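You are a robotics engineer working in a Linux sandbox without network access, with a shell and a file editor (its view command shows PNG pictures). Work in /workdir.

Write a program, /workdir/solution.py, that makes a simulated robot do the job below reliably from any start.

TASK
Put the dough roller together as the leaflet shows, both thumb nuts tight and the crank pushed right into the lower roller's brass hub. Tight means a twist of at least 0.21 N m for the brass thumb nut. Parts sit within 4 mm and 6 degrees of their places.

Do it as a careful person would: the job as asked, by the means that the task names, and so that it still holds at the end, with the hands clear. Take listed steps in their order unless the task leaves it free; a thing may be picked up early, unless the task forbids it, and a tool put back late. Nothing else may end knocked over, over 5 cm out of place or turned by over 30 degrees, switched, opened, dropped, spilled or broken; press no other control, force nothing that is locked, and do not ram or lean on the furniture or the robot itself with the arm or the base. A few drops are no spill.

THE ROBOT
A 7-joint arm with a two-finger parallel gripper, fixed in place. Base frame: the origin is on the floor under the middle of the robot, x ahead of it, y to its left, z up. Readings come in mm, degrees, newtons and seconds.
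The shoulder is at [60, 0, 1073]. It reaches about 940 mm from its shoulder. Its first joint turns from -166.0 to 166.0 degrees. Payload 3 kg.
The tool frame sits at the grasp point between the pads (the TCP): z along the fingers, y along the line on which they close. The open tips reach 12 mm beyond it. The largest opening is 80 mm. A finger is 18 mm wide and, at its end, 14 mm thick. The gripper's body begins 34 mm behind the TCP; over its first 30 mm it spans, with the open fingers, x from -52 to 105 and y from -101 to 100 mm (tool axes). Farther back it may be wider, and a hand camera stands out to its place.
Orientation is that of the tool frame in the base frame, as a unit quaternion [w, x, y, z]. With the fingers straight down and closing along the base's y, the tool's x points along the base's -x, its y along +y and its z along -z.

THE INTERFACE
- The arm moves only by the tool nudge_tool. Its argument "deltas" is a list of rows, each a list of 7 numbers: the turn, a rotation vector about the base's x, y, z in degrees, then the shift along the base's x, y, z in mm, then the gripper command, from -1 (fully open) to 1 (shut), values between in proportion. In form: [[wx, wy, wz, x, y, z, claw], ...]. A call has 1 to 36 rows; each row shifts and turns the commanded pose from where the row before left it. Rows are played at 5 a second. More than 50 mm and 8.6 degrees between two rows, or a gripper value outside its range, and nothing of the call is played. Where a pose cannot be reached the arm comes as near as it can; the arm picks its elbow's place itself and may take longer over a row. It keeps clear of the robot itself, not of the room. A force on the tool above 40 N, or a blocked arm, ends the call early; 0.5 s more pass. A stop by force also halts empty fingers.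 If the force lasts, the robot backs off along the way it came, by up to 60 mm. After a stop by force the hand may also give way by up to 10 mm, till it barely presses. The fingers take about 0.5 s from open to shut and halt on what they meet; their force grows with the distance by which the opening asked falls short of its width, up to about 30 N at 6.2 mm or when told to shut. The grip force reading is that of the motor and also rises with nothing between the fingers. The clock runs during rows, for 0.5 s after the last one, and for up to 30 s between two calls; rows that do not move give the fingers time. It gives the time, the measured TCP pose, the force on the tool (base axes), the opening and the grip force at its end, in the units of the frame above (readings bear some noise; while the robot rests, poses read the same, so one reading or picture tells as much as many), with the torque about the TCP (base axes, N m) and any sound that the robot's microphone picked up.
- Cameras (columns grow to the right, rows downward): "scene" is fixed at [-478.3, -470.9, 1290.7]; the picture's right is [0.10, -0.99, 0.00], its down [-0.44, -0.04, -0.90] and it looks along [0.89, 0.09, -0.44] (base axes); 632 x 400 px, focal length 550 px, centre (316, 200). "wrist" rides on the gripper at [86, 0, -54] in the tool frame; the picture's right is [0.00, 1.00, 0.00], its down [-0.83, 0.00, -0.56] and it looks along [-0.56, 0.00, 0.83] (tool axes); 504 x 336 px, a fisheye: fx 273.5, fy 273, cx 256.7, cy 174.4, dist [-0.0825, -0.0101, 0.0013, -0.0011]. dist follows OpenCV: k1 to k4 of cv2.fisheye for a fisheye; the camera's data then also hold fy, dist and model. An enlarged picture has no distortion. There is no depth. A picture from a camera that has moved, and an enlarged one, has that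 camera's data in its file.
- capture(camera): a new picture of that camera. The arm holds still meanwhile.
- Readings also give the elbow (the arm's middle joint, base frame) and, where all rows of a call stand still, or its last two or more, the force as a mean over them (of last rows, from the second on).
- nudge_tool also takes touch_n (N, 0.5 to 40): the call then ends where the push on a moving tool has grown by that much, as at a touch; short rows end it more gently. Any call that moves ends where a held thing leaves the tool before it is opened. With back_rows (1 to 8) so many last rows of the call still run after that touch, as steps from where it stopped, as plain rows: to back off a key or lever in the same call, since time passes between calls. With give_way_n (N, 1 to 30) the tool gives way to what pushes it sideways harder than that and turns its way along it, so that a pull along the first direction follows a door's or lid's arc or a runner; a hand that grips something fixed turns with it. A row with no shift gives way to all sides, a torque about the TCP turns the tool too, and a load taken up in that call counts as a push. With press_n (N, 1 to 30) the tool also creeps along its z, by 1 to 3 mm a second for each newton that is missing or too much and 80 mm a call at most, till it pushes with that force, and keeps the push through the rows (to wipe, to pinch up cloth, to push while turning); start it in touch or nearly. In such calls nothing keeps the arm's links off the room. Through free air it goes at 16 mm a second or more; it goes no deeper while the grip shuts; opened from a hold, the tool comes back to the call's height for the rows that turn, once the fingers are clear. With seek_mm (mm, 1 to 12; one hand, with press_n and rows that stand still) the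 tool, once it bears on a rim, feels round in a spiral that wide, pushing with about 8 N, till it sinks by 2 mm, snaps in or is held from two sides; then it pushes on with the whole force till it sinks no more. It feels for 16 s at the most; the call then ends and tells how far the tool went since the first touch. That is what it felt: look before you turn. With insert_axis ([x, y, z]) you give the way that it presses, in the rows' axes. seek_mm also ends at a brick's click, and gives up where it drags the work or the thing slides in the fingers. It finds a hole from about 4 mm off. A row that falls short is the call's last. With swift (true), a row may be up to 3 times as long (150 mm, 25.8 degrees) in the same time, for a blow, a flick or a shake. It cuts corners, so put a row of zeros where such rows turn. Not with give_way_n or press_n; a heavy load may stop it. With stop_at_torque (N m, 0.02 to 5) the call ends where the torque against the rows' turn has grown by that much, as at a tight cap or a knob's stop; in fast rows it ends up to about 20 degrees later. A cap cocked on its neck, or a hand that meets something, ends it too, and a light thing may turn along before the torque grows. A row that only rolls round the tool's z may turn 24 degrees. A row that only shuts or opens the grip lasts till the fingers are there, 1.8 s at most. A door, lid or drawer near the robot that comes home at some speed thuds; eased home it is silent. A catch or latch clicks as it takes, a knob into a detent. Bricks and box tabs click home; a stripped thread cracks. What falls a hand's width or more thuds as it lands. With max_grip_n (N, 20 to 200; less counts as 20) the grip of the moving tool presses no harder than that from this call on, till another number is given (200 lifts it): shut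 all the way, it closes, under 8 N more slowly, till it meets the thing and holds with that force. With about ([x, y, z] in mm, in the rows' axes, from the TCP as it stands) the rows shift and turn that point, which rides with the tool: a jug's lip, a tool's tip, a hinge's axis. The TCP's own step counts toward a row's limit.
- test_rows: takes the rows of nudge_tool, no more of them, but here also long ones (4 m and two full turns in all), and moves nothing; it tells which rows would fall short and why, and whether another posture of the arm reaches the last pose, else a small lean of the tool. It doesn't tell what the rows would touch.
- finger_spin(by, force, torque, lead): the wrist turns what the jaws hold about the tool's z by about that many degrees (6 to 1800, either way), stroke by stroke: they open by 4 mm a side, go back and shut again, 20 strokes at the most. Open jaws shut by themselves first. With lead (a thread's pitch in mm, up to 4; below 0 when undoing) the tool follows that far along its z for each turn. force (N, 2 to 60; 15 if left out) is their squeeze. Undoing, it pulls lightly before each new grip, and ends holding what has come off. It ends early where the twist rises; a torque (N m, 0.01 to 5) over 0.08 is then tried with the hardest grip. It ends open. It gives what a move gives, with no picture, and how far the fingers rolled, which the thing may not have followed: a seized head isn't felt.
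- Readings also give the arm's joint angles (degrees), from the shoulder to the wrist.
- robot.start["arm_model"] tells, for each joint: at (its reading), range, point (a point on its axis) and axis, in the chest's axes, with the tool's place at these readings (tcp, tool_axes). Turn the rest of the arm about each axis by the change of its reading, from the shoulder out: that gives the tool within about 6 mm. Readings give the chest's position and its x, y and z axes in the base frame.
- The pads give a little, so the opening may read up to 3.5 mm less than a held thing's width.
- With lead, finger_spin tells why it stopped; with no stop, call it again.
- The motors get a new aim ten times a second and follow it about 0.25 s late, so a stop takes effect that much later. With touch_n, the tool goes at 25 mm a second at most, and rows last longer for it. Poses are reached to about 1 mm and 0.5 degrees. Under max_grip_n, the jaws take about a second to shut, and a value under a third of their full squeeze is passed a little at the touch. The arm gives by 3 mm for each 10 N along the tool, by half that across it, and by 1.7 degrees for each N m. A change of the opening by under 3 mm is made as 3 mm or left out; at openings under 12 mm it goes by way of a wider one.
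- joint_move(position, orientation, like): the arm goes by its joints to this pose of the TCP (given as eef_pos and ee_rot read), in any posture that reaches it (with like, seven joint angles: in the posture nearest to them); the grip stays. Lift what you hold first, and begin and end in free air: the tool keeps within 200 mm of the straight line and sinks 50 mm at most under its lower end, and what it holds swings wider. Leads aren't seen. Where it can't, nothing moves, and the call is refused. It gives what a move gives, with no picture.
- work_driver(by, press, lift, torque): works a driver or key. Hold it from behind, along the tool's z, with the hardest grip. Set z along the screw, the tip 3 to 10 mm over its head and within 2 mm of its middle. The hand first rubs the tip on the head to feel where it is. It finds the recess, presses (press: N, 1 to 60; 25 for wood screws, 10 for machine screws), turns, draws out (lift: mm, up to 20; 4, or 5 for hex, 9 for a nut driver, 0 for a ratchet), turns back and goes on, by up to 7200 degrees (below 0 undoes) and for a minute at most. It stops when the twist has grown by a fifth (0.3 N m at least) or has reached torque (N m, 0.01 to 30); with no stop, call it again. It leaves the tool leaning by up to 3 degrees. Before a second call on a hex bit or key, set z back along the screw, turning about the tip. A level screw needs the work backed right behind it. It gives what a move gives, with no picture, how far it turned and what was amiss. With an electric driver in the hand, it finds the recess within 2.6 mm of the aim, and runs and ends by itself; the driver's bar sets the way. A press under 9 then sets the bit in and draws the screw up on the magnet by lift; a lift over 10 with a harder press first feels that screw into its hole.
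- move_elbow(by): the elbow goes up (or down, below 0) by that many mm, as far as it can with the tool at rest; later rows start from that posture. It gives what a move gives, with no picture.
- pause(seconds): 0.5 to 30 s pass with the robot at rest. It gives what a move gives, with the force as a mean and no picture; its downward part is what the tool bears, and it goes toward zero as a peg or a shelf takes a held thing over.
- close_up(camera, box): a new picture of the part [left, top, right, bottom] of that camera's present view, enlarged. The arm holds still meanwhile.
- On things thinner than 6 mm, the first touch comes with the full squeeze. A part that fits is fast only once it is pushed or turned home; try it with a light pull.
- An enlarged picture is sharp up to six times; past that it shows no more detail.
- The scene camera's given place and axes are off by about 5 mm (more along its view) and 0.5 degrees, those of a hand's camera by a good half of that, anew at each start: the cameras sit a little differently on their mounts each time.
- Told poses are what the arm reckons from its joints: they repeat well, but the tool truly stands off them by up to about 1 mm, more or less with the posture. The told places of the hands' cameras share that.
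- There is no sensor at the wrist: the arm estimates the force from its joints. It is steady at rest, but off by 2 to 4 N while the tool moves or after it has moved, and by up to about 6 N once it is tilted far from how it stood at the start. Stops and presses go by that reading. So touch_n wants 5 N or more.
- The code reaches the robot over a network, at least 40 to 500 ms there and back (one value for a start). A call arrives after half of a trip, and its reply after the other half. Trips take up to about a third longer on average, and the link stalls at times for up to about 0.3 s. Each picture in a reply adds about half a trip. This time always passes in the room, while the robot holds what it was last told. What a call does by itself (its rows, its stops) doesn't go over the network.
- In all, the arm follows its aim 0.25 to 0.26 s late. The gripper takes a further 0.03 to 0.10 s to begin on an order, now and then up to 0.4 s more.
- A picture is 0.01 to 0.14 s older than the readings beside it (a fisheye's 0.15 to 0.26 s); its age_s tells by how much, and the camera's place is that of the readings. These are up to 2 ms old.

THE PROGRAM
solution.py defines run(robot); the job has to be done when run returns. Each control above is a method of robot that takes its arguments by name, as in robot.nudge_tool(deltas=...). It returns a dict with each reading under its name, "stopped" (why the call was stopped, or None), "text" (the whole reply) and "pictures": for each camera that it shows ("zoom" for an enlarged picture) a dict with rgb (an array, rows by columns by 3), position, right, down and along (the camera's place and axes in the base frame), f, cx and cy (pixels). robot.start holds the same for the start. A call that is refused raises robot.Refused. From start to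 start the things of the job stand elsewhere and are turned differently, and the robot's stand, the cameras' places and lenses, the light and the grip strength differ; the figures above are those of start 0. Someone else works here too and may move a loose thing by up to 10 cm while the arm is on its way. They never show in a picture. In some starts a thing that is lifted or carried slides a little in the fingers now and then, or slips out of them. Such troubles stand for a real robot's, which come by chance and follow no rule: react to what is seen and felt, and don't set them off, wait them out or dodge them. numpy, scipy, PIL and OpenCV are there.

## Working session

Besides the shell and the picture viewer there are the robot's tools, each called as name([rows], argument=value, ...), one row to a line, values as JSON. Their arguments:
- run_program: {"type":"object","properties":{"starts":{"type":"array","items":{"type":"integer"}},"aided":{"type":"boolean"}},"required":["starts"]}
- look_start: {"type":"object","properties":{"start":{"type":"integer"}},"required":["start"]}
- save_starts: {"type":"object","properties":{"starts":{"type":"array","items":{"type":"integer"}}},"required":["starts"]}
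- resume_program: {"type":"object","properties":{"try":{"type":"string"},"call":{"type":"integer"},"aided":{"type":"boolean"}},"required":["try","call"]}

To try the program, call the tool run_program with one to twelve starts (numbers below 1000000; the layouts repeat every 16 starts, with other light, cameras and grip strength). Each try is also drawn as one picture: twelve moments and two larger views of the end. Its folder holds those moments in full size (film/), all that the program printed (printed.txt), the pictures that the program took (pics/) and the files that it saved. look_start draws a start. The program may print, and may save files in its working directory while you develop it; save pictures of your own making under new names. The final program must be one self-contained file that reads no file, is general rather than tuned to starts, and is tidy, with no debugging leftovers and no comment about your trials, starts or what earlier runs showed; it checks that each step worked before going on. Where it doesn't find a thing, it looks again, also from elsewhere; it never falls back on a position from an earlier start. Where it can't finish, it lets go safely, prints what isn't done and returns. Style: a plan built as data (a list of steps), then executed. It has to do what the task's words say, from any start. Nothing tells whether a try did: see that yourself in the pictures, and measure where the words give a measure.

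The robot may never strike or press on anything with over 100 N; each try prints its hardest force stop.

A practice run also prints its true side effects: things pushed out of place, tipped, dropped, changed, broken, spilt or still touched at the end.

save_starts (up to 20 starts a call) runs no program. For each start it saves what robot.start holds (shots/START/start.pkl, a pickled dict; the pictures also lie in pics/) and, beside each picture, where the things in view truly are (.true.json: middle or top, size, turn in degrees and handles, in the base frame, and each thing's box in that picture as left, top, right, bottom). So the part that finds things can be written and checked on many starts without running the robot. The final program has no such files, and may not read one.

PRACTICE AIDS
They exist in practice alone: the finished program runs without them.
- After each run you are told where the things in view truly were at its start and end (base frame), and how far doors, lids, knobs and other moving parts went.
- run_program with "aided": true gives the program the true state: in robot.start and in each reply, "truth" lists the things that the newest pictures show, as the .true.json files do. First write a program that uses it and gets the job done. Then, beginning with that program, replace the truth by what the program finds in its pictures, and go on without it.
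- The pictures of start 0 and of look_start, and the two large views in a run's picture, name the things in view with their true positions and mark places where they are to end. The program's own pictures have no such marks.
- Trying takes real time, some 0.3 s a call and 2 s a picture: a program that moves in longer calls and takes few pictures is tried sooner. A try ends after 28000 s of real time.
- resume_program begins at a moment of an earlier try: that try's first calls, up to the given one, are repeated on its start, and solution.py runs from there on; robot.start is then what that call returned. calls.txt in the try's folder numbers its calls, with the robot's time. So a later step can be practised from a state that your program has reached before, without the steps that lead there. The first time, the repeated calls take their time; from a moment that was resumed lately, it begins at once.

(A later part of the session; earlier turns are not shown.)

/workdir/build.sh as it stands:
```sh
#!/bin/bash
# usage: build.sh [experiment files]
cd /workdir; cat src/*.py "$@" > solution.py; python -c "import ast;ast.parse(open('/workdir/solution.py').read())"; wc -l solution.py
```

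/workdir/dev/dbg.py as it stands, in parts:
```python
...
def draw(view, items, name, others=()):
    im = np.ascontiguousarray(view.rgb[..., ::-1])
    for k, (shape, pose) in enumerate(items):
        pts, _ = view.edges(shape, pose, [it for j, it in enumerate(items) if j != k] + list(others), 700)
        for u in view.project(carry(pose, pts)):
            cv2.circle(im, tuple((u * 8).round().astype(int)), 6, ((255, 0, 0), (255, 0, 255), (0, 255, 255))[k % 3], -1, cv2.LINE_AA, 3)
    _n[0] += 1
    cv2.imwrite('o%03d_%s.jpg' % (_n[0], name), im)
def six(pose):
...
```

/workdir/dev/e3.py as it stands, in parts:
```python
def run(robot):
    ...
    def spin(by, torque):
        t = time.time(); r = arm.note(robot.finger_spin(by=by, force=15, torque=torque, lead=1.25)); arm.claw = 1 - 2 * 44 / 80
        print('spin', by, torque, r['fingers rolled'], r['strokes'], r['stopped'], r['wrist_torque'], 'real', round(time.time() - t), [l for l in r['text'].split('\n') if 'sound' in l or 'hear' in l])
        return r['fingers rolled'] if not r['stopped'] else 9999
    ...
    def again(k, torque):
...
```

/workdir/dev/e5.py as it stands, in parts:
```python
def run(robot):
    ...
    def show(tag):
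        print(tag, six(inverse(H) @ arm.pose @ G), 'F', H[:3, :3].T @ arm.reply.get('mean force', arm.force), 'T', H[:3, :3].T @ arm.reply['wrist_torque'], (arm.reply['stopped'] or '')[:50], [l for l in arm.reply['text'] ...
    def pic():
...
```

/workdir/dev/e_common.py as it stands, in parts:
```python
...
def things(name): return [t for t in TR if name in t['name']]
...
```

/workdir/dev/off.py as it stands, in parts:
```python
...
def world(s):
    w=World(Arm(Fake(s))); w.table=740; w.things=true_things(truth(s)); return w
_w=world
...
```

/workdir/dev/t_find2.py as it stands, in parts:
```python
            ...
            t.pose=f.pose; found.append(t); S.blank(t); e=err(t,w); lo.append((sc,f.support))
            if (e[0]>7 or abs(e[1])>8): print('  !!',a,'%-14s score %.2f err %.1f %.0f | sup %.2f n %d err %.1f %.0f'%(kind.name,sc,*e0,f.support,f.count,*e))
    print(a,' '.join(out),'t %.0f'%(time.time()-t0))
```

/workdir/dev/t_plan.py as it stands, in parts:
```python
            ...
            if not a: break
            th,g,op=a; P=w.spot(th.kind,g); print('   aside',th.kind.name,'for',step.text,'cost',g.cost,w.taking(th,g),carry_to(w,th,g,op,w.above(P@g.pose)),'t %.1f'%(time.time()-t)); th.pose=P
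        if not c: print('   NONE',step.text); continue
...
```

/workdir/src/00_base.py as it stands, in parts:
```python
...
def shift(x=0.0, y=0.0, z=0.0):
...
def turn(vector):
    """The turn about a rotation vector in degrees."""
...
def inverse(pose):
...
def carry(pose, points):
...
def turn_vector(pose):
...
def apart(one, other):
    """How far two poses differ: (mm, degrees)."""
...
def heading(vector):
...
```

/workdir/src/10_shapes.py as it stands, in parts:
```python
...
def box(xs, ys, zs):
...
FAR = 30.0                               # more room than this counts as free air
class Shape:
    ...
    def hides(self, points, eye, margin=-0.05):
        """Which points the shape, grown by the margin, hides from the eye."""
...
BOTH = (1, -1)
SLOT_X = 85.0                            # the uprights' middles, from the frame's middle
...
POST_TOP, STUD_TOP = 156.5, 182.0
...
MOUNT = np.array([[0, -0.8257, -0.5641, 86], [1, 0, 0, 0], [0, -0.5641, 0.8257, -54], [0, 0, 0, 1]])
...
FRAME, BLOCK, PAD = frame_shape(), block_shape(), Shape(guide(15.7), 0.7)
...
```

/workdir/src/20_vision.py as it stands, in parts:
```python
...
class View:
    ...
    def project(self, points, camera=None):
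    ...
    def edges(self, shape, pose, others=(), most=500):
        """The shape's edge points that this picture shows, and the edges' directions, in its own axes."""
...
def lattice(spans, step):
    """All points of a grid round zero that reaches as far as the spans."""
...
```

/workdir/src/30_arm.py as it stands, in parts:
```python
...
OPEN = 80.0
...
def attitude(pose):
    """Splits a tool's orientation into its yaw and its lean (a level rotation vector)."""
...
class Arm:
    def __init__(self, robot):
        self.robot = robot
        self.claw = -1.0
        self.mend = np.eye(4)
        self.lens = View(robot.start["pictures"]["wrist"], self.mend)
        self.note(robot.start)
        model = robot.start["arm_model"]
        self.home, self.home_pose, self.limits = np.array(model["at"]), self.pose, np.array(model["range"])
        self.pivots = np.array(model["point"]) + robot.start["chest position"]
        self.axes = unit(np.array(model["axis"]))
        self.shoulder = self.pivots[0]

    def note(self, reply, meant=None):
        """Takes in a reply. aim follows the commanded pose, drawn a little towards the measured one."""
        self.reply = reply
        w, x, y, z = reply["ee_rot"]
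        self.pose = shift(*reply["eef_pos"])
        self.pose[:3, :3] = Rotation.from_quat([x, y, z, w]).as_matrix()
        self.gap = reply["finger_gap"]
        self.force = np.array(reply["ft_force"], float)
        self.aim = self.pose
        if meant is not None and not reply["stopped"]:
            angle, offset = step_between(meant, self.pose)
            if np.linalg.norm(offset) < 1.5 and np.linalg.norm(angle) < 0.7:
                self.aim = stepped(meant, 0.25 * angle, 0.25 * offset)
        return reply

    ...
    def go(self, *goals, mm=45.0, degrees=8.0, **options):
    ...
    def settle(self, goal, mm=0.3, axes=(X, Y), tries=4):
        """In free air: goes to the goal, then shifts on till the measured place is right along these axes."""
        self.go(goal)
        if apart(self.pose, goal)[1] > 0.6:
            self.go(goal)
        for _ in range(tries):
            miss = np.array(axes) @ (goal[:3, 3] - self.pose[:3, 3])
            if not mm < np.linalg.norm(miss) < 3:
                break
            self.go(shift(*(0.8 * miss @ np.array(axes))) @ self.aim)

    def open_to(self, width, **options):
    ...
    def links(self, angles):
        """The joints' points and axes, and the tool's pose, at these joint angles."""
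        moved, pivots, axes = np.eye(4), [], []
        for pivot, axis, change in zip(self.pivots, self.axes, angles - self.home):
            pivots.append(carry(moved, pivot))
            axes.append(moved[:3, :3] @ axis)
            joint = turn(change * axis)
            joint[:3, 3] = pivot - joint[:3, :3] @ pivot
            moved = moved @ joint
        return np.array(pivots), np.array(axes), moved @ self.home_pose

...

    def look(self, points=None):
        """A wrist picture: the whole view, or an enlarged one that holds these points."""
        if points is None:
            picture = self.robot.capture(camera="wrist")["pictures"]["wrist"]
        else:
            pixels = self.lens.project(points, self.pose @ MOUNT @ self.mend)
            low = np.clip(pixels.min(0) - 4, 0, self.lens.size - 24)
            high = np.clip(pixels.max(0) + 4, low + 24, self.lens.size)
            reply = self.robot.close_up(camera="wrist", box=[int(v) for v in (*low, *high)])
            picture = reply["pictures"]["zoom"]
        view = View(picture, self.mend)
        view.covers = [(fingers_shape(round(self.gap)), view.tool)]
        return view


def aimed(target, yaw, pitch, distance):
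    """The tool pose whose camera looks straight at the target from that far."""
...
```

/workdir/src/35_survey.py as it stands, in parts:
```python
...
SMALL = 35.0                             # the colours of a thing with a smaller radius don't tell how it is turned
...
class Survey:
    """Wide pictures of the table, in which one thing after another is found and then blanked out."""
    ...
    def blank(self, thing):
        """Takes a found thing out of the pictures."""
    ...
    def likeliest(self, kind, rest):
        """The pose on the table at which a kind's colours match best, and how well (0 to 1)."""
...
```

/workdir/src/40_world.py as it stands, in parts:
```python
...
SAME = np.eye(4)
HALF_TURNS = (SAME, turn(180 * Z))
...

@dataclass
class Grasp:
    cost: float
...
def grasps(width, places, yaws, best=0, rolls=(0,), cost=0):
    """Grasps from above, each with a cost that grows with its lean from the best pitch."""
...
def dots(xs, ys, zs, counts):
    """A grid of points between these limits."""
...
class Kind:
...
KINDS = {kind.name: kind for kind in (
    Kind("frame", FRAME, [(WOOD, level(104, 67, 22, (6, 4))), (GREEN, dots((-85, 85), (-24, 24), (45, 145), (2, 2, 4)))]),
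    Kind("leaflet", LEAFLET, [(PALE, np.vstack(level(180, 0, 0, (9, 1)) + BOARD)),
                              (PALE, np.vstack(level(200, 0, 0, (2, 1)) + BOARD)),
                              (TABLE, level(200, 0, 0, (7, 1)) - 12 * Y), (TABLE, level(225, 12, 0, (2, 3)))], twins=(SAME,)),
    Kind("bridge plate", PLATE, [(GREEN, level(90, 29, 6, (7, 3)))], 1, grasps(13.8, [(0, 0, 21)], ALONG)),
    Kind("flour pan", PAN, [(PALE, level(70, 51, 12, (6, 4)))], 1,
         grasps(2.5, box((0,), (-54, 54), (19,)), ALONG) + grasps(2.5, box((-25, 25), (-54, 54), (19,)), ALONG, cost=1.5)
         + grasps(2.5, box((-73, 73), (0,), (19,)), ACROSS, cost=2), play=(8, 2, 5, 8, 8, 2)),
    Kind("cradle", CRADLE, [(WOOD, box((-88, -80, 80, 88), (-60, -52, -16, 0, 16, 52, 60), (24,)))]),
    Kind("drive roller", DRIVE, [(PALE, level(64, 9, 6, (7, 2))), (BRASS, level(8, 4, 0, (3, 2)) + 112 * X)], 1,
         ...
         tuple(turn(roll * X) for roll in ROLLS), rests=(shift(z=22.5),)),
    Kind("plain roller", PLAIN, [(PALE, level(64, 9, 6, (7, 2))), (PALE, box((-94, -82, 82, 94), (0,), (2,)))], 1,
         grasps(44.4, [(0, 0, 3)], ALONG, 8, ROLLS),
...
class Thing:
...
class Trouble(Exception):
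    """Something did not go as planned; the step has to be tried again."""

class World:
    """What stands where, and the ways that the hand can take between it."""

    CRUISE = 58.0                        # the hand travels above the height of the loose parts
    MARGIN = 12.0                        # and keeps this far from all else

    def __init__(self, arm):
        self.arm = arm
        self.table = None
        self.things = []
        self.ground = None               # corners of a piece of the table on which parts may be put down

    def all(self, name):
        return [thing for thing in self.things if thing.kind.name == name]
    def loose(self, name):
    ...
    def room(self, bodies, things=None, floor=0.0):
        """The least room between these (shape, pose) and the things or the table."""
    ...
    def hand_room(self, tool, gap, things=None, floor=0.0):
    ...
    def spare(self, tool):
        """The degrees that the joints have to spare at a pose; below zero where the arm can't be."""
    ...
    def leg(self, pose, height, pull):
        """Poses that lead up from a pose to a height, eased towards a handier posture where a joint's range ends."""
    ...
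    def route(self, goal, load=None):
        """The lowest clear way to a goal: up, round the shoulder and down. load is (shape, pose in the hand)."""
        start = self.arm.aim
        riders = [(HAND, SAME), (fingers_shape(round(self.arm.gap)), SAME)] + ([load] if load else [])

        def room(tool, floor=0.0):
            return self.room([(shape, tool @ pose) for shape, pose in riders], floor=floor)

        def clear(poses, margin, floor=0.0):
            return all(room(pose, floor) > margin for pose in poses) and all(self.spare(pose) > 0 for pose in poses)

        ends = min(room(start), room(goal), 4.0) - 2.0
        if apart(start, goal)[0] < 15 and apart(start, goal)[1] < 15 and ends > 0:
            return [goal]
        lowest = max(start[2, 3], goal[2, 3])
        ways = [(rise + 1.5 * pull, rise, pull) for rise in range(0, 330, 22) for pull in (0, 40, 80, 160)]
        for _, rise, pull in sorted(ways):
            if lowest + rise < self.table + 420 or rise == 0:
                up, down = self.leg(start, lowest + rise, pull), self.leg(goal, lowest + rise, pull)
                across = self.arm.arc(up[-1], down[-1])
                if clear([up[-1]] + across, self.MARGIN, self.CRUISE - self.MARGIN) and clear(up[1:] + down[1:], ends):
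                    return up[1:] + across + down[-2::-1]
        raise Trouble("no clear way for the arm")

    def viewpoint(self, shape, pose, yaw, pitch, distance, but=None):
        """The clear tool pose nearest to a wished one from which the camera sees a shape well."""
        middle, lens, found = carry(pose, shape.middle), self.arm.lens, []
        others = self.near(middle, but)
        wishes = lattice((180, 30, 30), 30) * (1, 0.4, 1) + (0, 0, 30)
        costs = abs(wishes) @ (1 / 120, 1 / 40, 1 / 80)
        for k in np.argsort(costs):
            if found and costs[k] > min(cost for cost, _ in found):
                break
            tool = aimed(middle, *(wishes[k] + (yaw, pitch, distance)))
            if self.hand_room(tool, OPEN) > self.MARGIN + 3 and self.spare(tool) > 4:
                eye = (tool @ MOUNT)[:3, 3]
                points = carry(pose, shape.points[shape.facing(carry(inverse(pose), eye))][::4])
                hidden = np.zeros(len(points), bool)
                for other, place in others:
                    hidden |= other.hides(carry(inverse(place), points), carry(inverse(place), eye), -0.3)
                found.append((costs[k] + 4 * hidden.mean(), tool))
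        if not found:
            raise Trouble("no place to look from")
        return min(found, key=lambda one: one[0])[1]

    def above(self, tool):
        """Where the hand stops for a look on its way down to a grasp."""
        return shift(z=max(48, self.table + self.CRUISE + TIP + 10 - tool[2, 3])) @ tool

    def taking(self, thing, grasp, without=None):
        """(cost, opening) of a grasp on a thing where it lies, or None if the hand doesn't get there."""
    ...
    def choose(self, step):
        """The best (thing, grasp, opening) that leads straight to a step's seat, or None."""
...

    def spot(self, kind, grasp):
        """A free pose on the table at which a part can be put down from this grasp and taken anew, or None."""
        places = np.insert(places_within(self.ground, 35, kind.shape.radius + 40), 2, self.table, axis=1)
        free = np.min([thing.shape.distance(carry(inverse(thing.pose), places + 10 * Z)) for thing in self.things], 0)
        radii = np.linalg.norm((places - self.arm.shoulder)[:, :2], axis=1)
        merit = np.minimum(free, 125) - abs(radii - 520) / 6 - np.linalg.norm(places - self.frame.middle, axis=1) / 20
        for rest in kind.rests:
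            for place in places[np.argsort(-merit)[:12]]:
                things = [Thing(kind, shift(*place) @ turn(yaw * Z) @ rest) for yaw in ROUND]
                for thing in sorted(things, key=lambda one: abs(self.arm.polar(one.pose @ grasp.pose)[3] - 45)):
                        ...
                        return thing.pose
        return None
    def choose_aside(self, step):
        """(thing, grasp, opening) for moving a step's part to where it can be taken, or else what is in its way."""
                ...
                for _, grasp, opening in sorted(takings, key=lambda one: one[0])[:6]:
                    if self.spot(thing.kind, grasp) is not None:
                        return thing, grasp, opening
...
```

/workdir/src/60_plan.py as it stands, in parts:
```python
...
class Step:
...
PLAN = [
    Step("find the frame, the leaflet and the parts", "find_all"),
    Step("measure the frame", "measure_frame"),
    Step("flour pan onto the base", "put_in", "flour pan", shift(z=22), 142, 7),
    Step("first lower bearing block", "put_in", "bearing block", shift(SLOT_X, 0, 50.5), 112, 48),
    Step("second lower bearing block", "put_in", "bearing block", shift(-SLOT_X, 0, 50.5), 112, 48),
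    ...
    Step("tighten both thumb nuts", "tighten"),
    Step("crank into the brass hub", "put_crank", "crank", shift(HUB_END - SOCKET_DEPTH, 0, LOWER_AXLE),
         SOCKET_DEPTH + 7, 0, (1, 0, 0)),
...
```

View /tmp/a.png

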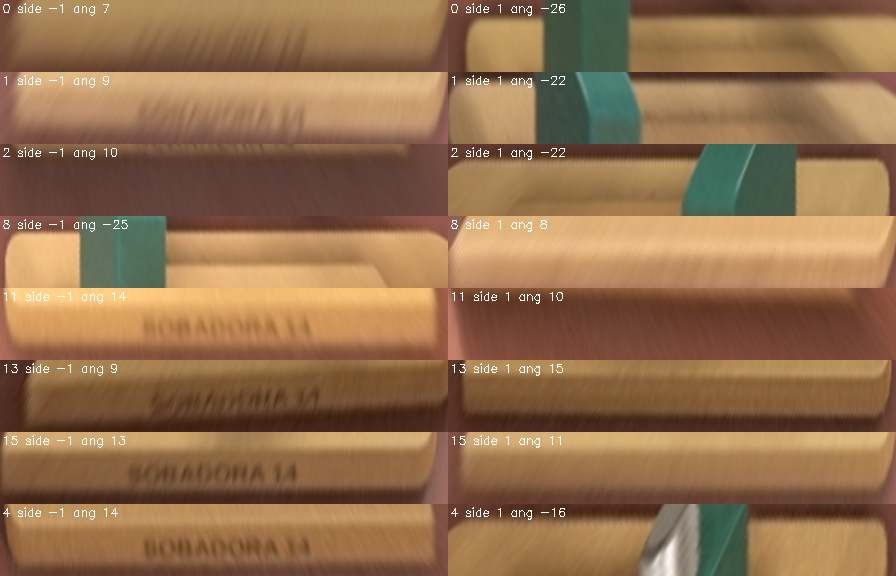

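```bash
cd /workdir && python - <<'E'
s=open('src/40_world.py').read()
a=s.index('    Kind("flour pan"'); b=s.index('    Kind("cradle"')
part=s[a:b]; s=s[:a]+s[b:]
a=s.index('    Kind("plain roller"'); s=s[:a]+part+s[a:]
s=s.replace("return up[1:] + across + down[-2::-1]","return up[1:] + up[-1:] + across + down[::-1]")
a=s.index("    def viewpoint("); b=s.index("    def above(")
s=s[:a]+'''    def viewpoint(self, points, yaw, pitch, distance, but=None, swing=180):
        """The clear tool pose, near to a wished one, from which the camera sees these points best."""
        middle, best, limit = (points.min(0) + points.max(0)) / 2, None, np.inf
        others = self.near(middle, but)
        wishes = lattice((swing, 20, 20), 20) * (1, 0.6, 2) + (0, 0, 40)
        costs = abs(wishes) @ (1 / 120, 1 / 40, 1 / 80)
        for k in np.argsort(costs):
            tool = aimed(middle, *(wishes[k] + (yaw, pitch, distance)))
            if costs[k] < limit and self.hand_room(tool, OPEN, floor=self.CRUISE - 20) > self.MARGIN + 3:
                hidden = np.zeros(len(points), bool)
                for other, place in others:
                    hidden |= other.hides(carry(inverse(place), points), (inverse(place) @ tool @ MOUNT)[:3, 3], -0.3)
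                if costs[k] + 4 * hidden.mean() < limit and self.spare(tool) > 4:
                    best, limit = tool, costs[k] + 4 * hidden.mean()
        if best is None:
            raise Trouble("no place to look from")
        return best

'''+s[b:]
s=s.replace('''    def spot(self, kind, grasp):
        """A free pose on the table at which a part can be put down from this grasp and taken anew, or None."""
''','''    def spot(self, part, grasp):
        """A free pose on the table at which a part can be put down from this grasp and taken anew, or None."""
        kind, others = part.kind, [thing for thing in self.things if thing is not part]
''')
s=s.replace("places + 10 * Z)) for thing in self.things], 0)","places + 10 * Z)) for thing in others], 0)")
s=s.replace('''if self.room([(kind.shape, thing.pose)], floor=-FAR) > 20 and self.taking(thing, grasp) \\
                            and (rest is not kind.rests[0] or self.taking(thing, kind.grasps[0])):''','''if self.room([(kind.shape, thing.pose)], others, -FAR) > 20 and self.taking(thing, grasp, part) \\
                            and (rest is not kind.rests[0] or self.taking(thing, kind.grasps[0], part)):''')
s=s.replace("self.spot(thing.kind, grasp)","self.spot(thing, grasp)")
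s=s.replace("        self.table = None\n","        self.table = arm.shoulder[2] - TABLE_DEPTH\n")
s=s.replace("class World:\n","TABLE_DEPTH = 333.0                      # roughly how far the table lies under the shoulder; the frame tells it exactly\n\n\nclass World:\n")
open('src/40_world.py','w').write(s)
s=open('src/30_arm.py').read()
s=s.replace('''    def look(self, points=None):
        """A wrist picture: the whole view, or an enlarged one that holds these points."""
''','''    def look(self, points=None, border=5.0):
        """A wrist picture: the whole view, or an enlarged one that holds these points and a border round them."""
''')
s=s.replace('''            pixels = self.lens.project(points, self.pose @ MOUNT @ self.mend)
''','''            points = np.vstack([points + border * way for way in (X, -X, Y, -Y, Z, -Z)])
            pixels = self.lens.project(points, self.pose @ MOUNT @ self.mend)
''')
s=s.replace('''            self.go(shift(*(0.8 * miss @ np.array(axes))) @ self.aim)
''','''            self.go(shift(*(0.8 * miss @ np.array(axes))) @ self.aim)
''')
open('src/30_arm.py','w').write(s)
E
sed -i 's/w.spot(th.kind,g)/w.spot(th,g)/' dev/t_plan.py
cat > src/70_job.py <<'E'


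# ---------------------------------------------------------------- carrying out the steps

GOOD = 0.55                              # the support from which a fit is believed
TOUCH = 7.0
DITHER = ((0, 0), (0, 0), (1.2, 0), (-1.2, 0), (0, 1.2), (0, -1.2))


class Job:
    def __init__(self, robot):
        self.robot = robot
        self.arm = Arm(robot)
        self.world = World(self.arm)
        self.survey = None
        self.held = None                 # the thing in the hand
        self.grasp = None                # and how it is held

    # ------------------------------------------------------------ moving

    def move(self, *goals, **options):
        """Plays a move and tells whether it was stopped. The loss of a held part is trouble."""
        stopped = self.arm.go(*goals, **options)
        if self.held and self.arm.gap < self.grasp.width - max(1.2, 0.2 * self.grasp.width) or "left" in (stopped or ""):
            lost, self.held = self.held, None
            raise Trouble(f"the {lost.kind.name if lost else 'part'} slipped out of the fingers")
        return bool(stopped)

    def travel(self, goal):
        for _ in range(3):
            load = (self.held.shape, inverse(self.grasp.pose)) if self.held else None
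            if self.move(*self.world.route(goal, load), goal, goal):
                raise Trouble("the arm was stopped on its way")
            if max(apart(self.arm.pose, goal)) < 2:
                return
        raise Trouble("the arm falls short of a pose")

    def view_of(self, points, yaw, pitch, distance, but=None, swing=180):
        self.travel(self.world.viewpoint(points, yaw, pitch, distance, but, swing))
        return self.arm.look(points)

    def bearing(self, place):
        return heading(place - self.arm.shoulder)

    # ------------------------------------------------------------ finding

    def wide_views(self, stations):
        """Pictures of the table from above. A station is (bearing, radius); the far ones look back."""
        views = []
        self.arm.open_to(OPEN)
        for bearing, radius in stations:
            far = radius > 600
            target = carry(turn(bearing * Z), radius * X) + (*self.arm.shoulder[:2], self.world.table)
            tool = aimed(target, bearing + 180 * far, 30 if far else 22, 410)
            if self.world.spare(tool) > 2:
                self.travel(tool)
                views.append(self.arm.look())
        return views

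    def look_round(self, bearing, offset=0):
        near, far = ([(bearing + side + offset, radius - 4 * offset) for side in sides]
                     for radius, sides in ((500, (-34, 0, 34)), (700, (33, 11, -11, -33))))
        stations = near[::-1] + far[::-1] if self.bearing(self.arm.pose[:3, 3]) > bearing else near + far
        return self.wide_views(stations)

    def detect(self, kind, height=0.6):
        """Finds one more thing of a kind in the survey's pictures, or None."""
        world, survey = self.world, self.survey
        score, pose = survey.likeliest(kind, kind.rests[0])
        if score < 0.4:
            return None
        thing = Thing(kind, pose, {"leaflet": 8.0, "cradle": 4.0}.get(kind.name, 2.5))
        if any(np.linalg.norm(cradle.middle - thing.middle) < 60 for cradle in world.all("cradle")) and "roller" in kind.name:
            thing.pose = shift(z=CRADLE_LIFT) @ pose
        views = sorted(survey.views, key=lambda view: np.linalg.norm(view.project(thing.middle) - view.middle + (0, 45)))
        small = kind.shape.radius < SMALL
        found = locate(kind.shape, thing.pose, views[:4], (12, 12, height, 0, 0, 90 if small else 8),
                       world.near(thing.middle), step=2 if small else 3)
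        thing.pose = found.pose
        survey.blank(thing)
        return thing if found.support > 0.3 else None

    def find_frame(self, step):
        arm, world = self.arm, self.world
        scene = self.robot.start["pictures"]["scene"]
        eye, along = np.array(scene["position"]), np.array(scene["along"])
        first = self.bearing(eye + along * (world.table - eye[2]) / along[2])
        world.things, views = [], []
        for side in (0, 40, -40, 80, -80, 120, -120):
            views += self.wide_views([(np.clip(first + side, -150, 150), 580)])
            score, pose = Survey(views, world.table, arm.shoulder).likeliest(KINDS["frame"], SAME)
            if score > 0.5:
                break
        self.survey = Survey(views + self.look_round(self.bearing(pose[:3, 3])), world.table, arm.shoulder)
        for name, height in (("frame", 15), ("leaflet", 0.6)):
            thing = self.detect(KINDS[name], height)
            if thing is None:
                raise Trouble(f"the {name} is not to be seen")
            world.things.append(thing)
            world.table = self.survey.table = world.frame.pose[2, 3]

    def measure_frame(self, step):
        """Close views from all round give the frame's pose, the table's height and the camera's true place."""
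        world, frame, views = self.world, self.world.frame, []
        bearing = self.bearing(frame.middle)
        tops = [box((-20, 20), (-45, 45), (120, STUD_TOP)) + side * SLOT_X * X for side in BOTH]
        for points, side, pitch, distance in ((FRAME.corners, -70, 5, 300), (FRAME.corners, 0, 15, 330), (tops[0], 0, 0, 150),
                                              (FRAME.corners, 70, 5, 300), (tops[1], 90, 10, 155), (FRAME.corners, 160, 25, 300)):
            views.append(self.view_of(carry(frame.pose, points), bearing + side, pitch, distance, frame))
        found = fit(FRAME, frame.pose, views, (5, 5, 3, 0.05, 0.05, 3), (5, 4, 3, 2, 1.2, 0.8, 0.6),
                    mend_slack=(3, 3, 4, 0.4, 0.4, 0.4))
        if found.support < GOOD:
            raise Trouble("the frame does not show clearly")
        frame.pose, frame.doubt = found.pose, 0.3
        world.table = self.survey.table = found.pose[2, 3]

    def find_parts(self, step=None):
        world = self.world
        world.things = [thing for thing in world.things if thing.seat is not None or thing.kind.name in FIXTURES]
        world.ground = self.survey.ground
        for kind in KINDS.values():
            missing = kind.count - len(world.all(kind.name))
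            for _ in range(missing + 1):
                thing = self.detect(kind) if len(world.all(kind.name)) < kind.count else None
                world.things += [thing] if thing else []

    def look_again(self, offset=0):
        """A new survey, after something was not where it was thought to be."""
        world = self.world
        self.survey = Survey(self.look_round(self.bearing(world.frame.middle), offset), world.table, self.arm.shoulder)
        for thing in world.things:
            if thing.seat is not None or thing.kind.name in FIXTURES:
                self.survey.blank(thing)
        self.find_parts()

    def choose_side(self, step):
        """Makes +x the crank's end: the right one as seen from the lettering, unless the hand has no room there."""
        world, frame = self.world, self.world.frame
        if carry(inverse(frame.pose), self.arm.shoulder)[1] > 0:
            frame.pose = frame.pose @ HALF_TURNS[1]
        face = carry(frame.pose, dots((-95, 95), (-75, -75), (7, 13), (381, 1, 7)))
        view = self.view_of(face[::50], heading(frame.pose[:3, 1]), 0, 250, frame, 40)
        line = cv2.remap(view.image, view.project(face).reshape(381, 7, 2).astype(np.float32), None, cv2.INTER_LINEAR)
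        line = np.log(line.mean((1, 2)) + 0.01)[None]
        grain = abs(cv2.GaussianBlur(line, (0, 0), 1.5) - cv2.GaussianBlur(line, (0, 0), 8))[0]
        lettered = np.median(grain[110:270]) > 2.5 * np.median(np.r_[grain[:90], grain[-90:]])
        if not lettered:
            frame.pose = frame.pose @ HALF_TURNS[1]
        fixtures = replace_things(world, [thing for thing in world.things if not thing.kind.grasps])
        if not all(any(fixtures.placing(replace(PLAN[-1], seat=PLAN[-1].seat @ turn(roll * X)), grasp)
                       for grasp in KINDS["crank"].grasps[:8]) for roll in (-12, 12)):
            frame.pose = frame.pose @ HALF_TURNS[1]

    # ------------------------------------------------------------ taking and putting down

    def sight(self, thing):
        """Measures a loose thing in a close view; tells whether it lay about where it was thought to."""
        view = self.arm.look(carry(thing.pose, thing.shape.corners), 12)
        spans = (9, 9, 0.6, 0.2, 0.2, 90 if thing.shape.radius < SMALL else 7)
        found = locate(thing.shape, thing.pose, [view], spans, self.world.near(thing.middle, thing))
        if found.support < GOOD:
            raise Trouble(f"the {thing.kind.name} is not where it was")
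        pose = min((found.pose @ twin for twin in thing.kind.twins if twin[2, 2] > 0.999), key=lambda one: apart(one, thing.pose)[1])
        distance, angle = apart(pose, thing.pose)
        thing.pose, thing.doubt = pose, 1.0
        return distance < 6 and angle < 12

    def take(self, thing, grasp, opening):
        """Picks a thing up; tells False if a closer look calls for another plan."""
        arm, world = self.arm, self.world
        arm.open_to(opening)
        self.travel(world.above(thing.pose @ grasp.pose))
        if not self.sight(thing) or not world.taking(thing, grasp):
            return False
        tool = thing.pose @ grasp.pose
        arm.settle(world.above(tool))
        over = arm.aim
        self.move(shift(z=tool[2, 3] - arm.pose[2, 3]) @ over, touch_n=TOUCH, mm=5)
        if arm.pose[2, 3] - tool[2, 3] > 2.5:
            self.move(over, mm=20)
            raise Trouble(f"the fingers met something on their way to the {thing.kind.name}")
        arm.open_to(0)
        if abs(arm.gap - grasp.width) > min(3.0, 0.5 * grasp.width):
            arm.open_to(opening)
            self.move(over, mm=20)
            raise Trouble(f"the fingers did not close on the {thing.kind.name} as they should")
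        world.things.remove(thing)
        self.held, self.grasp = thing, grasp
        self.move(shift(z=12) @ arm.aim, mm=6)
        self.move(over, mm=20)
        return True

    def check_grasp(self, beside=(), others=()):
        """Measures how the held part sits in the fingers, in a view that also holds the points beside it."""
        part, arm = self.held, self.arm
        view = arm.look(np.vstack([carry(arm.pose @ inverse(self.grasp.pose), part.shape.corners), *beside]), 8)
        found = locate(part.shape, view.tool @ inverse(self.grasp.pose), [view], part.kind.play, others, view.tool)
        if found.support < GOOD - 0.1:
            raise Trouble(f"the {part.kind.name} does not sit in the fingers as it did")
        self.grasp = replace(self.grasp, pose=inverse(found.pose) @ view.tool)
        return view

    def let_go(self, slack, rise):
        part, self.held = self.held, None
        part.pose = self.arm.pose @ inverse(self.grasp.pose)
        self.world.things.append(part)
        self.arm.open_to(self.grasp.width + slack)
        self.move(shift(z=rise) @ self.arm.aim, mm=15)

    def put_down(self):
        """Sets the held part down on a free spot of the table."""
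        world, part = self.world, self.held
        pose = world.spot(part, self.grasp)
        if pose is None:
            raise Trouble(f"no free spot for the {part.kind.name}")
        over = world.above(pose @ self.grasp.pose)
        self.travel(shift(z=25) @ over)
        self.move(shift(z=25) @ pose @ self.grasp.pose, mm=20)
        self.move(shift(z=-8) @ pose @ self.grasp.pose, touch_n=TOUCH, mm=3)
        self.let_go(12, over[2, 3] - self.arm.pose[2, 3])
        part.pose, part.doubt = pose, 3.0

    def fetch(self, step):
        """Takes a part for a step, first moving it or its neighbours if the hand has no room."""
        for _ in range(10):
            if not self.world.loose(step.part):
                raise Trouble(f"no {step.part} is to be seen")
            choice = self.world.choose(step)
            if choice and self.take(*choice):
                return
            if not choice:
                choice = self.world.choose_aside(step)
                if not choice:
                    break
                if self.take(*choice):
                    self.put_down()
        raise Trouble(f"the hand can't get at the {step.part}")

    # ------------------------------------------------------------ fitting

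    def line_up(self, step):
        """Brings the held part before its seat and measures both; gives (seat in the base frame, short)."""
        world, part, looked = self.world, self.held, None
        frame = world.frame
        for _ in range(4):
            placing = world.placing(step, self.grasp)
            if placing is None:
                raise Trouble(f"the {part.kind.name} can't be fitted the way it is held")
            _, seat, short = placing
            hover = shift(*(step.hover * np.array(step.way))) @ seat @ self.grasp.pose
            if looked is not None and max(apart(frame.pose @ hover, self.arm.pose)) < 8:
                return looked, seat, short
            self.travel(frame.pose @ hover)
            fitted = [(thing.shape, thing.pose) for thing in world.built]
            top = carry(frame.pose, box((-15, 15), (-40, 40), (125, STUD_TOP)) + np.clip(seat[0, 3], -SLOT_X, SLOT_X) * X)
            view = self.check_grasp([top] if abs(seat[0, 3]) > 50 else [], fitted + [(FRAME, frame.pose)])
            found = fit(FRAME, frame.pose, [view], (1, 1, 0.3, 0.05, 0.05, 0.3), (2, 1.2, 0.8, 0.5),
                        fitted + [(part.shape, view.tool @ inverse(self.grasp.pose))], frame.pose @ seat)
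            looked = found.pose if abs(seat[0, 3]) > 50 and found.support > GOOD and found.count > 80 else frame.pose
        raise Trouble(f"the {part.kind.name} keeps sliding in the fingers")

    def insert(self, step):
        """Moves the held part into its seat, trying a little to each side if it catches."""
        arm = self.arm
        for offset in DITHER:
            frame, seat, short = self.line_up(step)
            way = frame[:3, :3] @ step.way
            sides = [frame[:3, k] for k in range(3) if not step.way[k]]
            tool = shift(*(offset @ np.array(sides))) @ frame @ seat @ self.grasp.pose
            arm.settle(shift(*(step.hover * way)) @ tool, axes=sides)
            before = arm.aim
            for force in (TOUCH, TOUCH + 4):
                left = way @ (arm.pose - tool)[:3, 3] - short
                self.move(shift(*(-(left + (0.5 if short else 2.5)) * way)) @ arm.aim, touch_n=force, mm=4)
                if way @ (arm.pose - tool)[:3, 3] - short < 2.5:
                    return seat
            self.move(before, mm=10)
        raise Trouble(f"the {step.part} does not go into its seat")

    def check_seat(self, part, spans=(2, 2, 8, 3, 3, 3)):
        """Looks at a part in its seat; gives its pose in the seat's axes, or None if it doesn't show there."""
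        world = self.world
        points = carry(part.pose, part.shape.wire[::max(1, len(part.shape.wire) // 60)])
        view = self.view_of(points, attitude(self.arm.pose)[0], 0, 120 + 1.3 * part.shape.radius, part)
        found = locate(part.shape, part.pose, [view], spans, world.near(part.middle, part), part.pose @ shift(*part.shape.middle))
        return inverse(part.pose) @ found.pose if found.support > GOOD - 0.1 else None

    def put_in(self, step):
        self.fetch(step)
        part, world = self.held, self.world
        seat = self.insert(step)
        self.let_go(7, 25)
        part.seat, part.pose, part.doubt = seat, world.frame.pose @ seat, 0.3
        off = self.check_seat(part)
        if off is None or np.linalg.norm(off[:3, 3]) > 3.5 or apart(off, SAME)[1] > 5:
            part.seat = None
            raise Trouble(f"the {step.part} does not sit in its place")
E
cat > src/80_run.py <<'E'


def run(robot):
    job = Job(robot)
    for number, step in enumerate(PLAN):
        if not job.carry_out(step):
            job.withdraw()
            print("Not done:", "; ".join(later.text for later in PLAN[number:]))
            return
    job.withdraw()
    print("The dough roller is put together.")
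E
cat >> src/70_job.py <<'E'

    # ------------------------------------------------------------ the run of a step

    def clear_hand(self):
        if self.held:
            self.put_down()

    def carry_out(self, step):
        """Does a step. After trouble it frees the hand, looks at the table anew and tries again."""
        for attempt in range(7):
            try:
                if attempt:
                    self.clear_hand()
                    if step.part:
                        self.look_again((0, 12, -12)[(attempt - 1) % 3])
                getattr(self, step.action)(step)
                return True
            except Trouble as trouble:
                print(f"{step.text}: {trouble}")
        return False

    def withdraw(self):
        try:
            self.clear_hand()
        except Trouble as trouble:
            print(trouble)
        self.arm.go(*self.world.leg(self.arm.aim, self.world.table + 320, 80))
E
python - <<'E'
s=open('/workdir/src/60_plan.py').read()
s=s.replace('''    Step("find the frame, the leaflet and the parts", "find_all"),
    Step("measure the frame", "measure_frame"),
''','''    Step("find the frame and the leaflet", "find_frame"),
    Step("measure the frame", "measure_frame"),
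    Step("find the parts", "find_parts"),
    Step("choose the crank's side", "choose_side"),
''')
open('/workdir/src/60_plan.py','w').write(s)
s=open('/workdir/src/40_world.py').read()
s=s.replace("BOARD = ","FIXTURES = (\"frame\", \"leaflet\")\nCRADLE_LIFT = 5.2                        # the cradle holds the rollers this far off the table\nBOARD = ")
s=s.replace('''    def __init__(self, arm):
        self.arm = arm
        self.table = arm.shoulder[2] - TABLE_DEPTH
        self.things = []
        self.ground = None               # corners of a piece of the table on which parts may be put down

''','').replace('''    CRUISE = 58.0 ''','''    arm: Arm
    table: float                         # its height
    things: list
    ground: np.ndarray = None            # the table's outline

    CRUISE = 58.0 ''').replace("class World:","@dataclass\nclass World:")
open('/workdir/src/40_world.py','w').write(s)
s=open('/workdir/src/70_job.py').read()
s=s.replace("World(self.arm)","World(self.arm, self.arm.shoulder[2] - TABLE_DEPTH, [])")
s=s.replace("replace_things(world, [thing","replace(world, things=[thing")
open('/workdir/src/70_job.py','w').write(s)
E
sed -i 's/w=World(Arm(Fake(s))); w.table=740; w.things=true_things(truth(s)); return w/return World(Arm(Fake(s)),740,true_things(truth(s)))/' dev/off.py
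cat > dev/trace.py <<'E'


# ======== development tracing ========
import sys, time, pickle, json, traceback
np.set_printoptions(precision=1, suppress=True, linewidth=220)
_log = open('log.txt', 'w', buffering=1); _t0 = time.time(); _n = [0]; _job = [None]
def log(*a): print('%4.0f' % (time.time() - _t0), *a, file=_log)
def six(pose): return np.r_[pose[:3, 3], turn_vector(pose)]
_names = {id(k.shape): k.name for k in KINDS.values()}
def draw(view, items, name, others=()):
    im = np.ascontiguousarray(view.rgb[..., ::-1])
    for k, (shape, pose) in enumerate(items):
        pts, _ = view.edges(shape, pose, others, 500)
        for u in view.project(carry(pose, pts)):
            cv2.circle(im, tuple((u * 8).round().astype(int)), 5, ((255, 0, 0), (255, 0, 255))[k % 2], -1, cv2.LINE_AA, 3)
    _n[0] += 1
    cv2.imwrite('o%03d_%s.jpg' % (_n[0], name.replace(' ', '_')), im); return _n[0]
_locate, _fit, _depth = locate, fit, [0]
def locate(shape, pose, views, spans, others=(), pivot=None, step=1.0, tries=3):
    _depth[0] += 1; f = _locate(shape, pose, views, spans, others, pivot, step, tries); _depth[0] -= 1
    who = sys._getframe(1).f_code.co_name; name = _names.get(id(shape), 'socket'); pv = shift(*carry(pose, shape.middle)) if pivot is None else pivot
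    n = draw(views[0], [(shape, f.pose)], who + '_' + name, others) if who != 'detect' else 0
    log('   ', who, name, 'o%d' % n, 'sup %.2f n %d' % (f.support, f.count), 'd', six(inverse(pv) @ f.pose @ inverse(pose) @ pv), *(('at', carry(f.pose, shape.middle), round(heading(f.pose[:3, 0]))) if who in ('detect', 'sight') else ()))
    if who != 'detect': pickle.dump((name, pose, spans, [(_names[id(s)], p) for s, p in others], pivot, f.pose, views[0].mend, [v.told for v in views], _job[0].arm.gap), open('o%03d.pkl' % n, 'wb'))
    return f
def fit(shape, pose, views, slack, reaches=(3, 2, 1.2, 0.7, 0.5), others=(), pivot=None, mend_slack=None):
    f = _fit(shape, pose, views, slack, reaches, others, pivot, mend_slack)
    if not _depth[0]:
        pv = pose if pivot is None else pivot
        log('    fit', _names.get(id(shape), 'socket'), 'sup %.2f n %d' % (f.support, f.count), 'd', six(inverse(pv) @ f.pose @ inverse(pose) @ pv), *(('at', six(f.pose), 'mend', six(views[0].mend)) if mend_slack else ()))
    return f
class Spy:
    def __init__(s, robot): s._r = robot; s.start = robot.start; s.Refused = robot.Refused; s.calls = 0
    def __getattr__(s, name):
        def call(**kw):
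            r = getattr(s._r, name)(**kw); s.calls += 1
            heard = [l for l in r['text'].split('\n') if 'heard' in l]
            if name == 'finger_spin': log('    spin #%d' % s.calls, kw, 'rolled', r['fingers rolled'], r['stopped'], r['wrist_torque'], *heard)
            elif r.get('stopped') or heard: log('    stop #%d' % s.calls, (r.get('stopped') or '')[-70:], *heard, r.get('eef_pos'), 'F', r.get('ft_force'), 'gap', r.get('finger_gap'))
            return r
        return call
def _wrap(name, before=None, after=None):
    old = getattr(Job, name)
    def new(self, *a, **k):
        if before: before(self, *a)
        try: r = old(self, *a, **k)
        except Trouble as e:
            if not getattr(e, 'seen', 0): log('  TROUBLE #%d' % self.robot.calls, name, e); e.seen = 1
            raise
        if after: after(self, r, *a)
        return r
    setattr(Job, name, new)
def _dump(job, step):
    log('STEP #%d' % job.robot.calls, step.text, 't', job.arm.reply['time_s'], 'J', np.round(job.arm.reply['joint angles']).astype(int))
    pickle.dump(dict(mend=job.arm.mend, table=job.world.table, ground=job.world.ground, claw=job.arm.claw, step=step.text, things=[(t.kind.name, t.pose, t.doubt, t.seat) for t in job.world.things]), open('state%d.pkl' % job.robot.calls, 'wb'))
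_wrap('carry_out', _dump)
_wrap('take', lambda j, t, g, o: log('  take', t.kind.name, t.middle, 'cost', g.cost, 'open', o), lambda j, r, *a: log('  took', r, 'gap', j.arm.gap))
_wrap('insert', None, lambda j, r, step: log('  inserted', six(inverse(j.world.frame.pose @ r) @ j.arm.pose @ inverse(j.grasp.pose)), 'F', j.arm.force))
_wrap('choose_side', None, lambda j, r, s: log('  side yaw', heading(j.world.frame.pose[:3, 0])))
for _name in ('put_in', 'put_down', 'look_again', 'find_frame', 'measure_frame', 'tighten', 'put_crank'):
    if hasattr(Job, _name): _wrap(_name, (lambda n: lambda j, *a: n in ('put_down', 'look_again') and log('  ' + n))(_name))
_init = Job.__init__
def _new_init(self, robot):
    _init(self, robot); _job[0] = self
Job.__init__ = _new_init
_run = run
def run(robot):
    try: _run(Spy(robot))
    except Exception: log(traceback.format_exc()); raise
    log('END')
E
cat > dev/short.py <<'E'
PLAN[:] = [s for s in PLAN if s.action != 'tighten']
def _no(self, step): pass
Job.put_crank = _no
E
./build.sh dev/trace.py dev/short.py
```

```text
1496 solution.py
```

run_program(starts=[17,19,34])

```text
start 17: the program ran to its end; ended at 703 s after 276 calls; force stops 0; side effects: none; picture: runs/021_start17/film.png
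truly, at the start (base frame, mm): dough roller frame middle [403.0, 382.0, 831.0], turned -31.0 degrees; steel flour pan middle [628.0, 249.0, 750.0], turned -11.0 degrees; cream bearing block middle [252.0, 303.0, 763.0], turned 172.0 degrees; cream bearing block middle [154.0, 306.0, 763.0], turned 19.0 degrees; cream bearing block middle [293.0, 260.0, 763.0], turned 80.0 degrees; cream bearing block middle [58.0, 414.0, 763.0], turned 143.0 degrees; black pressure pad middle [191.0, 405.0, 748.0], turned 71.0 degrees; black pressure pad middle [108.0, 462.0, 748.0], turned 67.0 degrees; drive roller middle [227.0, 581.0, 768.0], turned -57.0 degrees; plain roller middle [282.0, 633.0, 768.0], turned -57.0 degrees; green bridge plate middle [527.0, 152.0, 752.0], turned -45.0 degrees; crank with a red handle middle [364.0, 167.0, 748.0], turned -67.0 degrees; brass thumb nut middle [440.0, 14.0, 748.0], turned -27.0 degrees; brass thumb nut middle [507.0, -19.0, 748.0], turned 44.0 degrees; wooden roller cradle middle [250.0, 612.0, 755.0], turned -57.0 degrees
truly, at the end (base frame, mm): dough roller frame middle [403.0, 382.0, 831.0], turned -31.0 degrees; steel flour pan middle [403.0, 381.0, 773.0], turned -31.0 degrees; cream bearing block middle [476.0, 339.0, 814.0], turned -31.0 degrees; cream bearing block middle [476.0, 339.0, 861.0], turned -31.0 degrees; cream bearing block middle [330.0, 425.0, 861.0], turned 149.0 degrees; cream bearing block middle [330.0, 425.0, 814.0], turned -31.0 degrees; black pressure pad middle [191.0, 405.0, 748.0], turned 71.0 degrees; black pressure pad middle [108.0, 462.0, 748.0], turned 67.0 degrees; drive roller middle [391.0, 388.0, 830.0], turned 149.0 degrees; plain roller middle [282.0, 633.0, 768.0], turned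 -57.0 degrees; green bridge plate middle [527.0, 152.0, 752.0], turned -45.0 degrees; crank with a red handle middle [364.0, 167.0, 748.0], turned -67.0 degrees; brass thumb nut middle [440.0, 14.0, 748.0], turned -27.0 degrees; brass thumb nut middle [507.0, -19.0, 748.0], turned 44.0 degrees; wooden roller cradle middle [250.0, 612.0, 755.0], turned -57.0 degrees; leaflet middle [611.0, 585.0, 873.0], turned -52.0 degrees
plain roller: the plain roller is not where it was
plain roller: the plain roller is not where it was
plain roller: the plain roller is not where it was
plain roller: the plain roller is not where it was
plain roller: the plain roller is not where it was
plain roller: the plain roller is not where it was
plain roller: the plain roller is not where it was
Not done: plain roller; first pressure pad; second pressure pad; bridge plate; first thumb nut; second thumb nut; crank into the brass hub

start 19: the program ran to its end; ended at 855 s after 372 calls; force stops 0; side effects: none; picture: runs/021_start19/film.png
truly, at the start (base frame, mm): dough roller frame middle [385.0, 435.0, 831.0], turned -42.0 degrees; steel flour pan middle [653.0, 356.0, 750.0], turned -41.0 degrees; cream bearing block middle [120.0, 439.0, 763.0], turned -96.0 degrees; cream bearing block middle [24.0, 566.0, 763.0], turned -130.0 degrees; cream bearing block middle [487.0, 520.0, 763.0], turned -128.0 degrees; cream bearing block middle [289.0, 316.0, 763.0], turned -153.0 degrees; black pressure pad middle [233.0, 368.0, 748.0], turned -156.0 degrees; black pressure pad middle [178.0, 416.0, 748.0], turned 28.0 degrees; drive roller middle [190.0, 632.0, 768.0], turned -51.0 degrees; plain roller middle [240.0, 688.0, 768.0], turned -51.0 degrees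; green bridge plate middle [556.0, 206.0, 752.0], turned -41.0 degrees; crank with a red handle middle [415.0, 179.0, 748.0], turned -137.0 degrees; brass thumb nut middle [516.0, 129.0, 748.0], turned 7.0 degrees; brass thumb nut middle [609.0, 47.0, 748.0], turned -145.0 degrees
truly, at the end (base frame, mm): dough roller frame middle [385.0, 435.0, 831.0], turned -42.0 degrees; steel flour pan middle [385.0, 433.0, 776.0], turned 138.0 degrees; cream bearing block middle [322.0, 493.0, 814.0], turned -42.0 degrees; cream bearing block middle [322.0, 492.0, 861.0], turned 138.0 degrees; cream bearing block middle [447.0, 378.0, 861.0], turned -43.0 degrees; black pressure pad middle [233.0, 368.0, 748.0], turned -156.0 degrees; black pressure pad middle [178.0, 416.0, 748.0], turned 28.0 degrees; drive roller middle [375.0, 444.0, 830.0], turned 137.0 degrees; plain roller middle [240.0, 688.0, 768.0], turned -51.0 degrees; green bridge plate middle [556.0, 206.0, 752.0], turned -41.0 degrees; crank with a red handle middle [415.0, 179.0, 748.0], turned -137.0 degrees; brass thumb nut middle [516.0, 129.0, 748.0], turned 7.0 degrees; brass thumb nut middle [609.0, 47.0, 748.0], turned -145.0 degrees; wooden roller cradle middle [211.0, 664.0, 755.0], turned -51.0 degrees; leaflet middle [529.0, 719.0, 873.0], turned -55.0 degrees
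drive roller: the drive roller slipped out of the fingers
first upper bearing block: the bearing block is not where it was
second upper bearing block: the bearing block slipped out of the fingers
second upper bearing block: the bearing block slipped out of the fingers
plain roller: the plain roller is not where it was
plain roller: the plain roller is not where it was
plain roller: the plain roller is not where it was
plain roller: the plain roller is not where it was
plain roller: the plain roller is not where it was
plain roller: the plain roller is not where it was
plain roller: the plain roller is not where it was
Not done: plain roller; first pressure pad; second pressure pad; bridge plate; first thumb nut; second thumb nut; crank into the brass hub

start 34: the program ran to its end; ended at 712 s after 298 calls; force stops 0; side effects: none; picture: runs/021_start34/film.png
truly, at the start (base frame, mm): dough roller frame middle [414.0, 541.0, 831.0], turned -45.0 degrees; steel flour pan middle [732.0, 488.0, 750.0], turned -123.0 degrees; cream bearing block middle [257.0, 487.0, 763.0], turned -12.0 degrees; cream bearing block middle [127.0, 698.0, 763.0], turned 2.0 degrees; cream bearing block middle [389.0, 732.0, 763.0], turned -64.0 degrees; cream bearing block middle [477.0, 669.0, 763.0], turned 2.0 degrees; black pressure pad middle [110.0, 584.0, 748.0], turned 69.0 degrees; black pressure pad middle [223.0, 617.0, 748.0], turned 14.0 degrees; drive roller middle [194.0, 774.0, 768.0], turned -54.0 degrees; plain roller middle [247.0, 827.0, 768.0], turned -54.0 degrees; green bridge plate middle [552.0, 303.0, 752.0], turned -40.0 degrees; crank with a red handle middle [321.0, 397.0, 748.0], turned -120.0 degrees; brass thumb nut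 middle [570.0, 167.0, 748.0], turned -52.0 degrees; brass thumb nut middle [753.0, 256.0, 748.0], turned -33.0 degrees
truly, at the end (base frame, mm): dough roller frame middle [414.0, 541.0, 831.0], turned -45.0 degrees; steel flour pan middle [414.0, 540.0, 773.0], turned 135.0 degrees; cream bearing block middle [474.0, 481.0, 814.0], turned 135.0 degrees; cream bearing block middle [353.0, 602.0, 814.0], turned -45.0 degrees; cream bearing block middle [354.0, 602.0, 861.0], turned 135.0 degrees; cream bearing block middle [477.0, 669.0, 763.0], turned 2.0 degrees; black pressure pad middle [110.0, 584.0, 748.0], turned 69.0 degrees; black pressure pad middle [223.0, 617.0, 748.0], turned 14.0 degrees; drive roller middle [405.0, 550.0, 830.0], turned 135.0 degrees; plain roller middle [247.0, 827.0, 768.0], turned -54.0 degrees; green bridge plate middle [552.0, 303.0, 752.0], turned -40.0 degrees; crank with a red handle middle [321.0, 397.0, 748.0], turned -120.0 degrees; brass thumb nut middle [570.0, 167.0, 748.0], turned -52.0 degrees; brass thumb nut middle [753.0, 256.0, 748.0], turned -33.0 degrees; wooden roller cradle middle [216.0, 805.0, 755.0], turned -54.0 degrees; leaflet middle [525.0, 827.0, 873.0], turned -46.0 degrees
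drive roller: the drive roller can't be fitted the way it is held
second upper bearing block: the hand can't get at the bearing block
second upper bearing block: the hand can't get at the bearing block
second upper bearing block: the hand can't get at the bearing block
second upper bearing block: the hand can't get at the bearing block
second upper bearing block: the hand can't get at the bearing block
second upper bearing block: the hand can't get at the bearing block
second upper bearing block: the hand can't get at the bearing block
Not done: second upper bearing block; plain roller; first pressure pad; second pressure pad; bridge plate; first thumb nut; second thumb nut; crank into the brass hub
```

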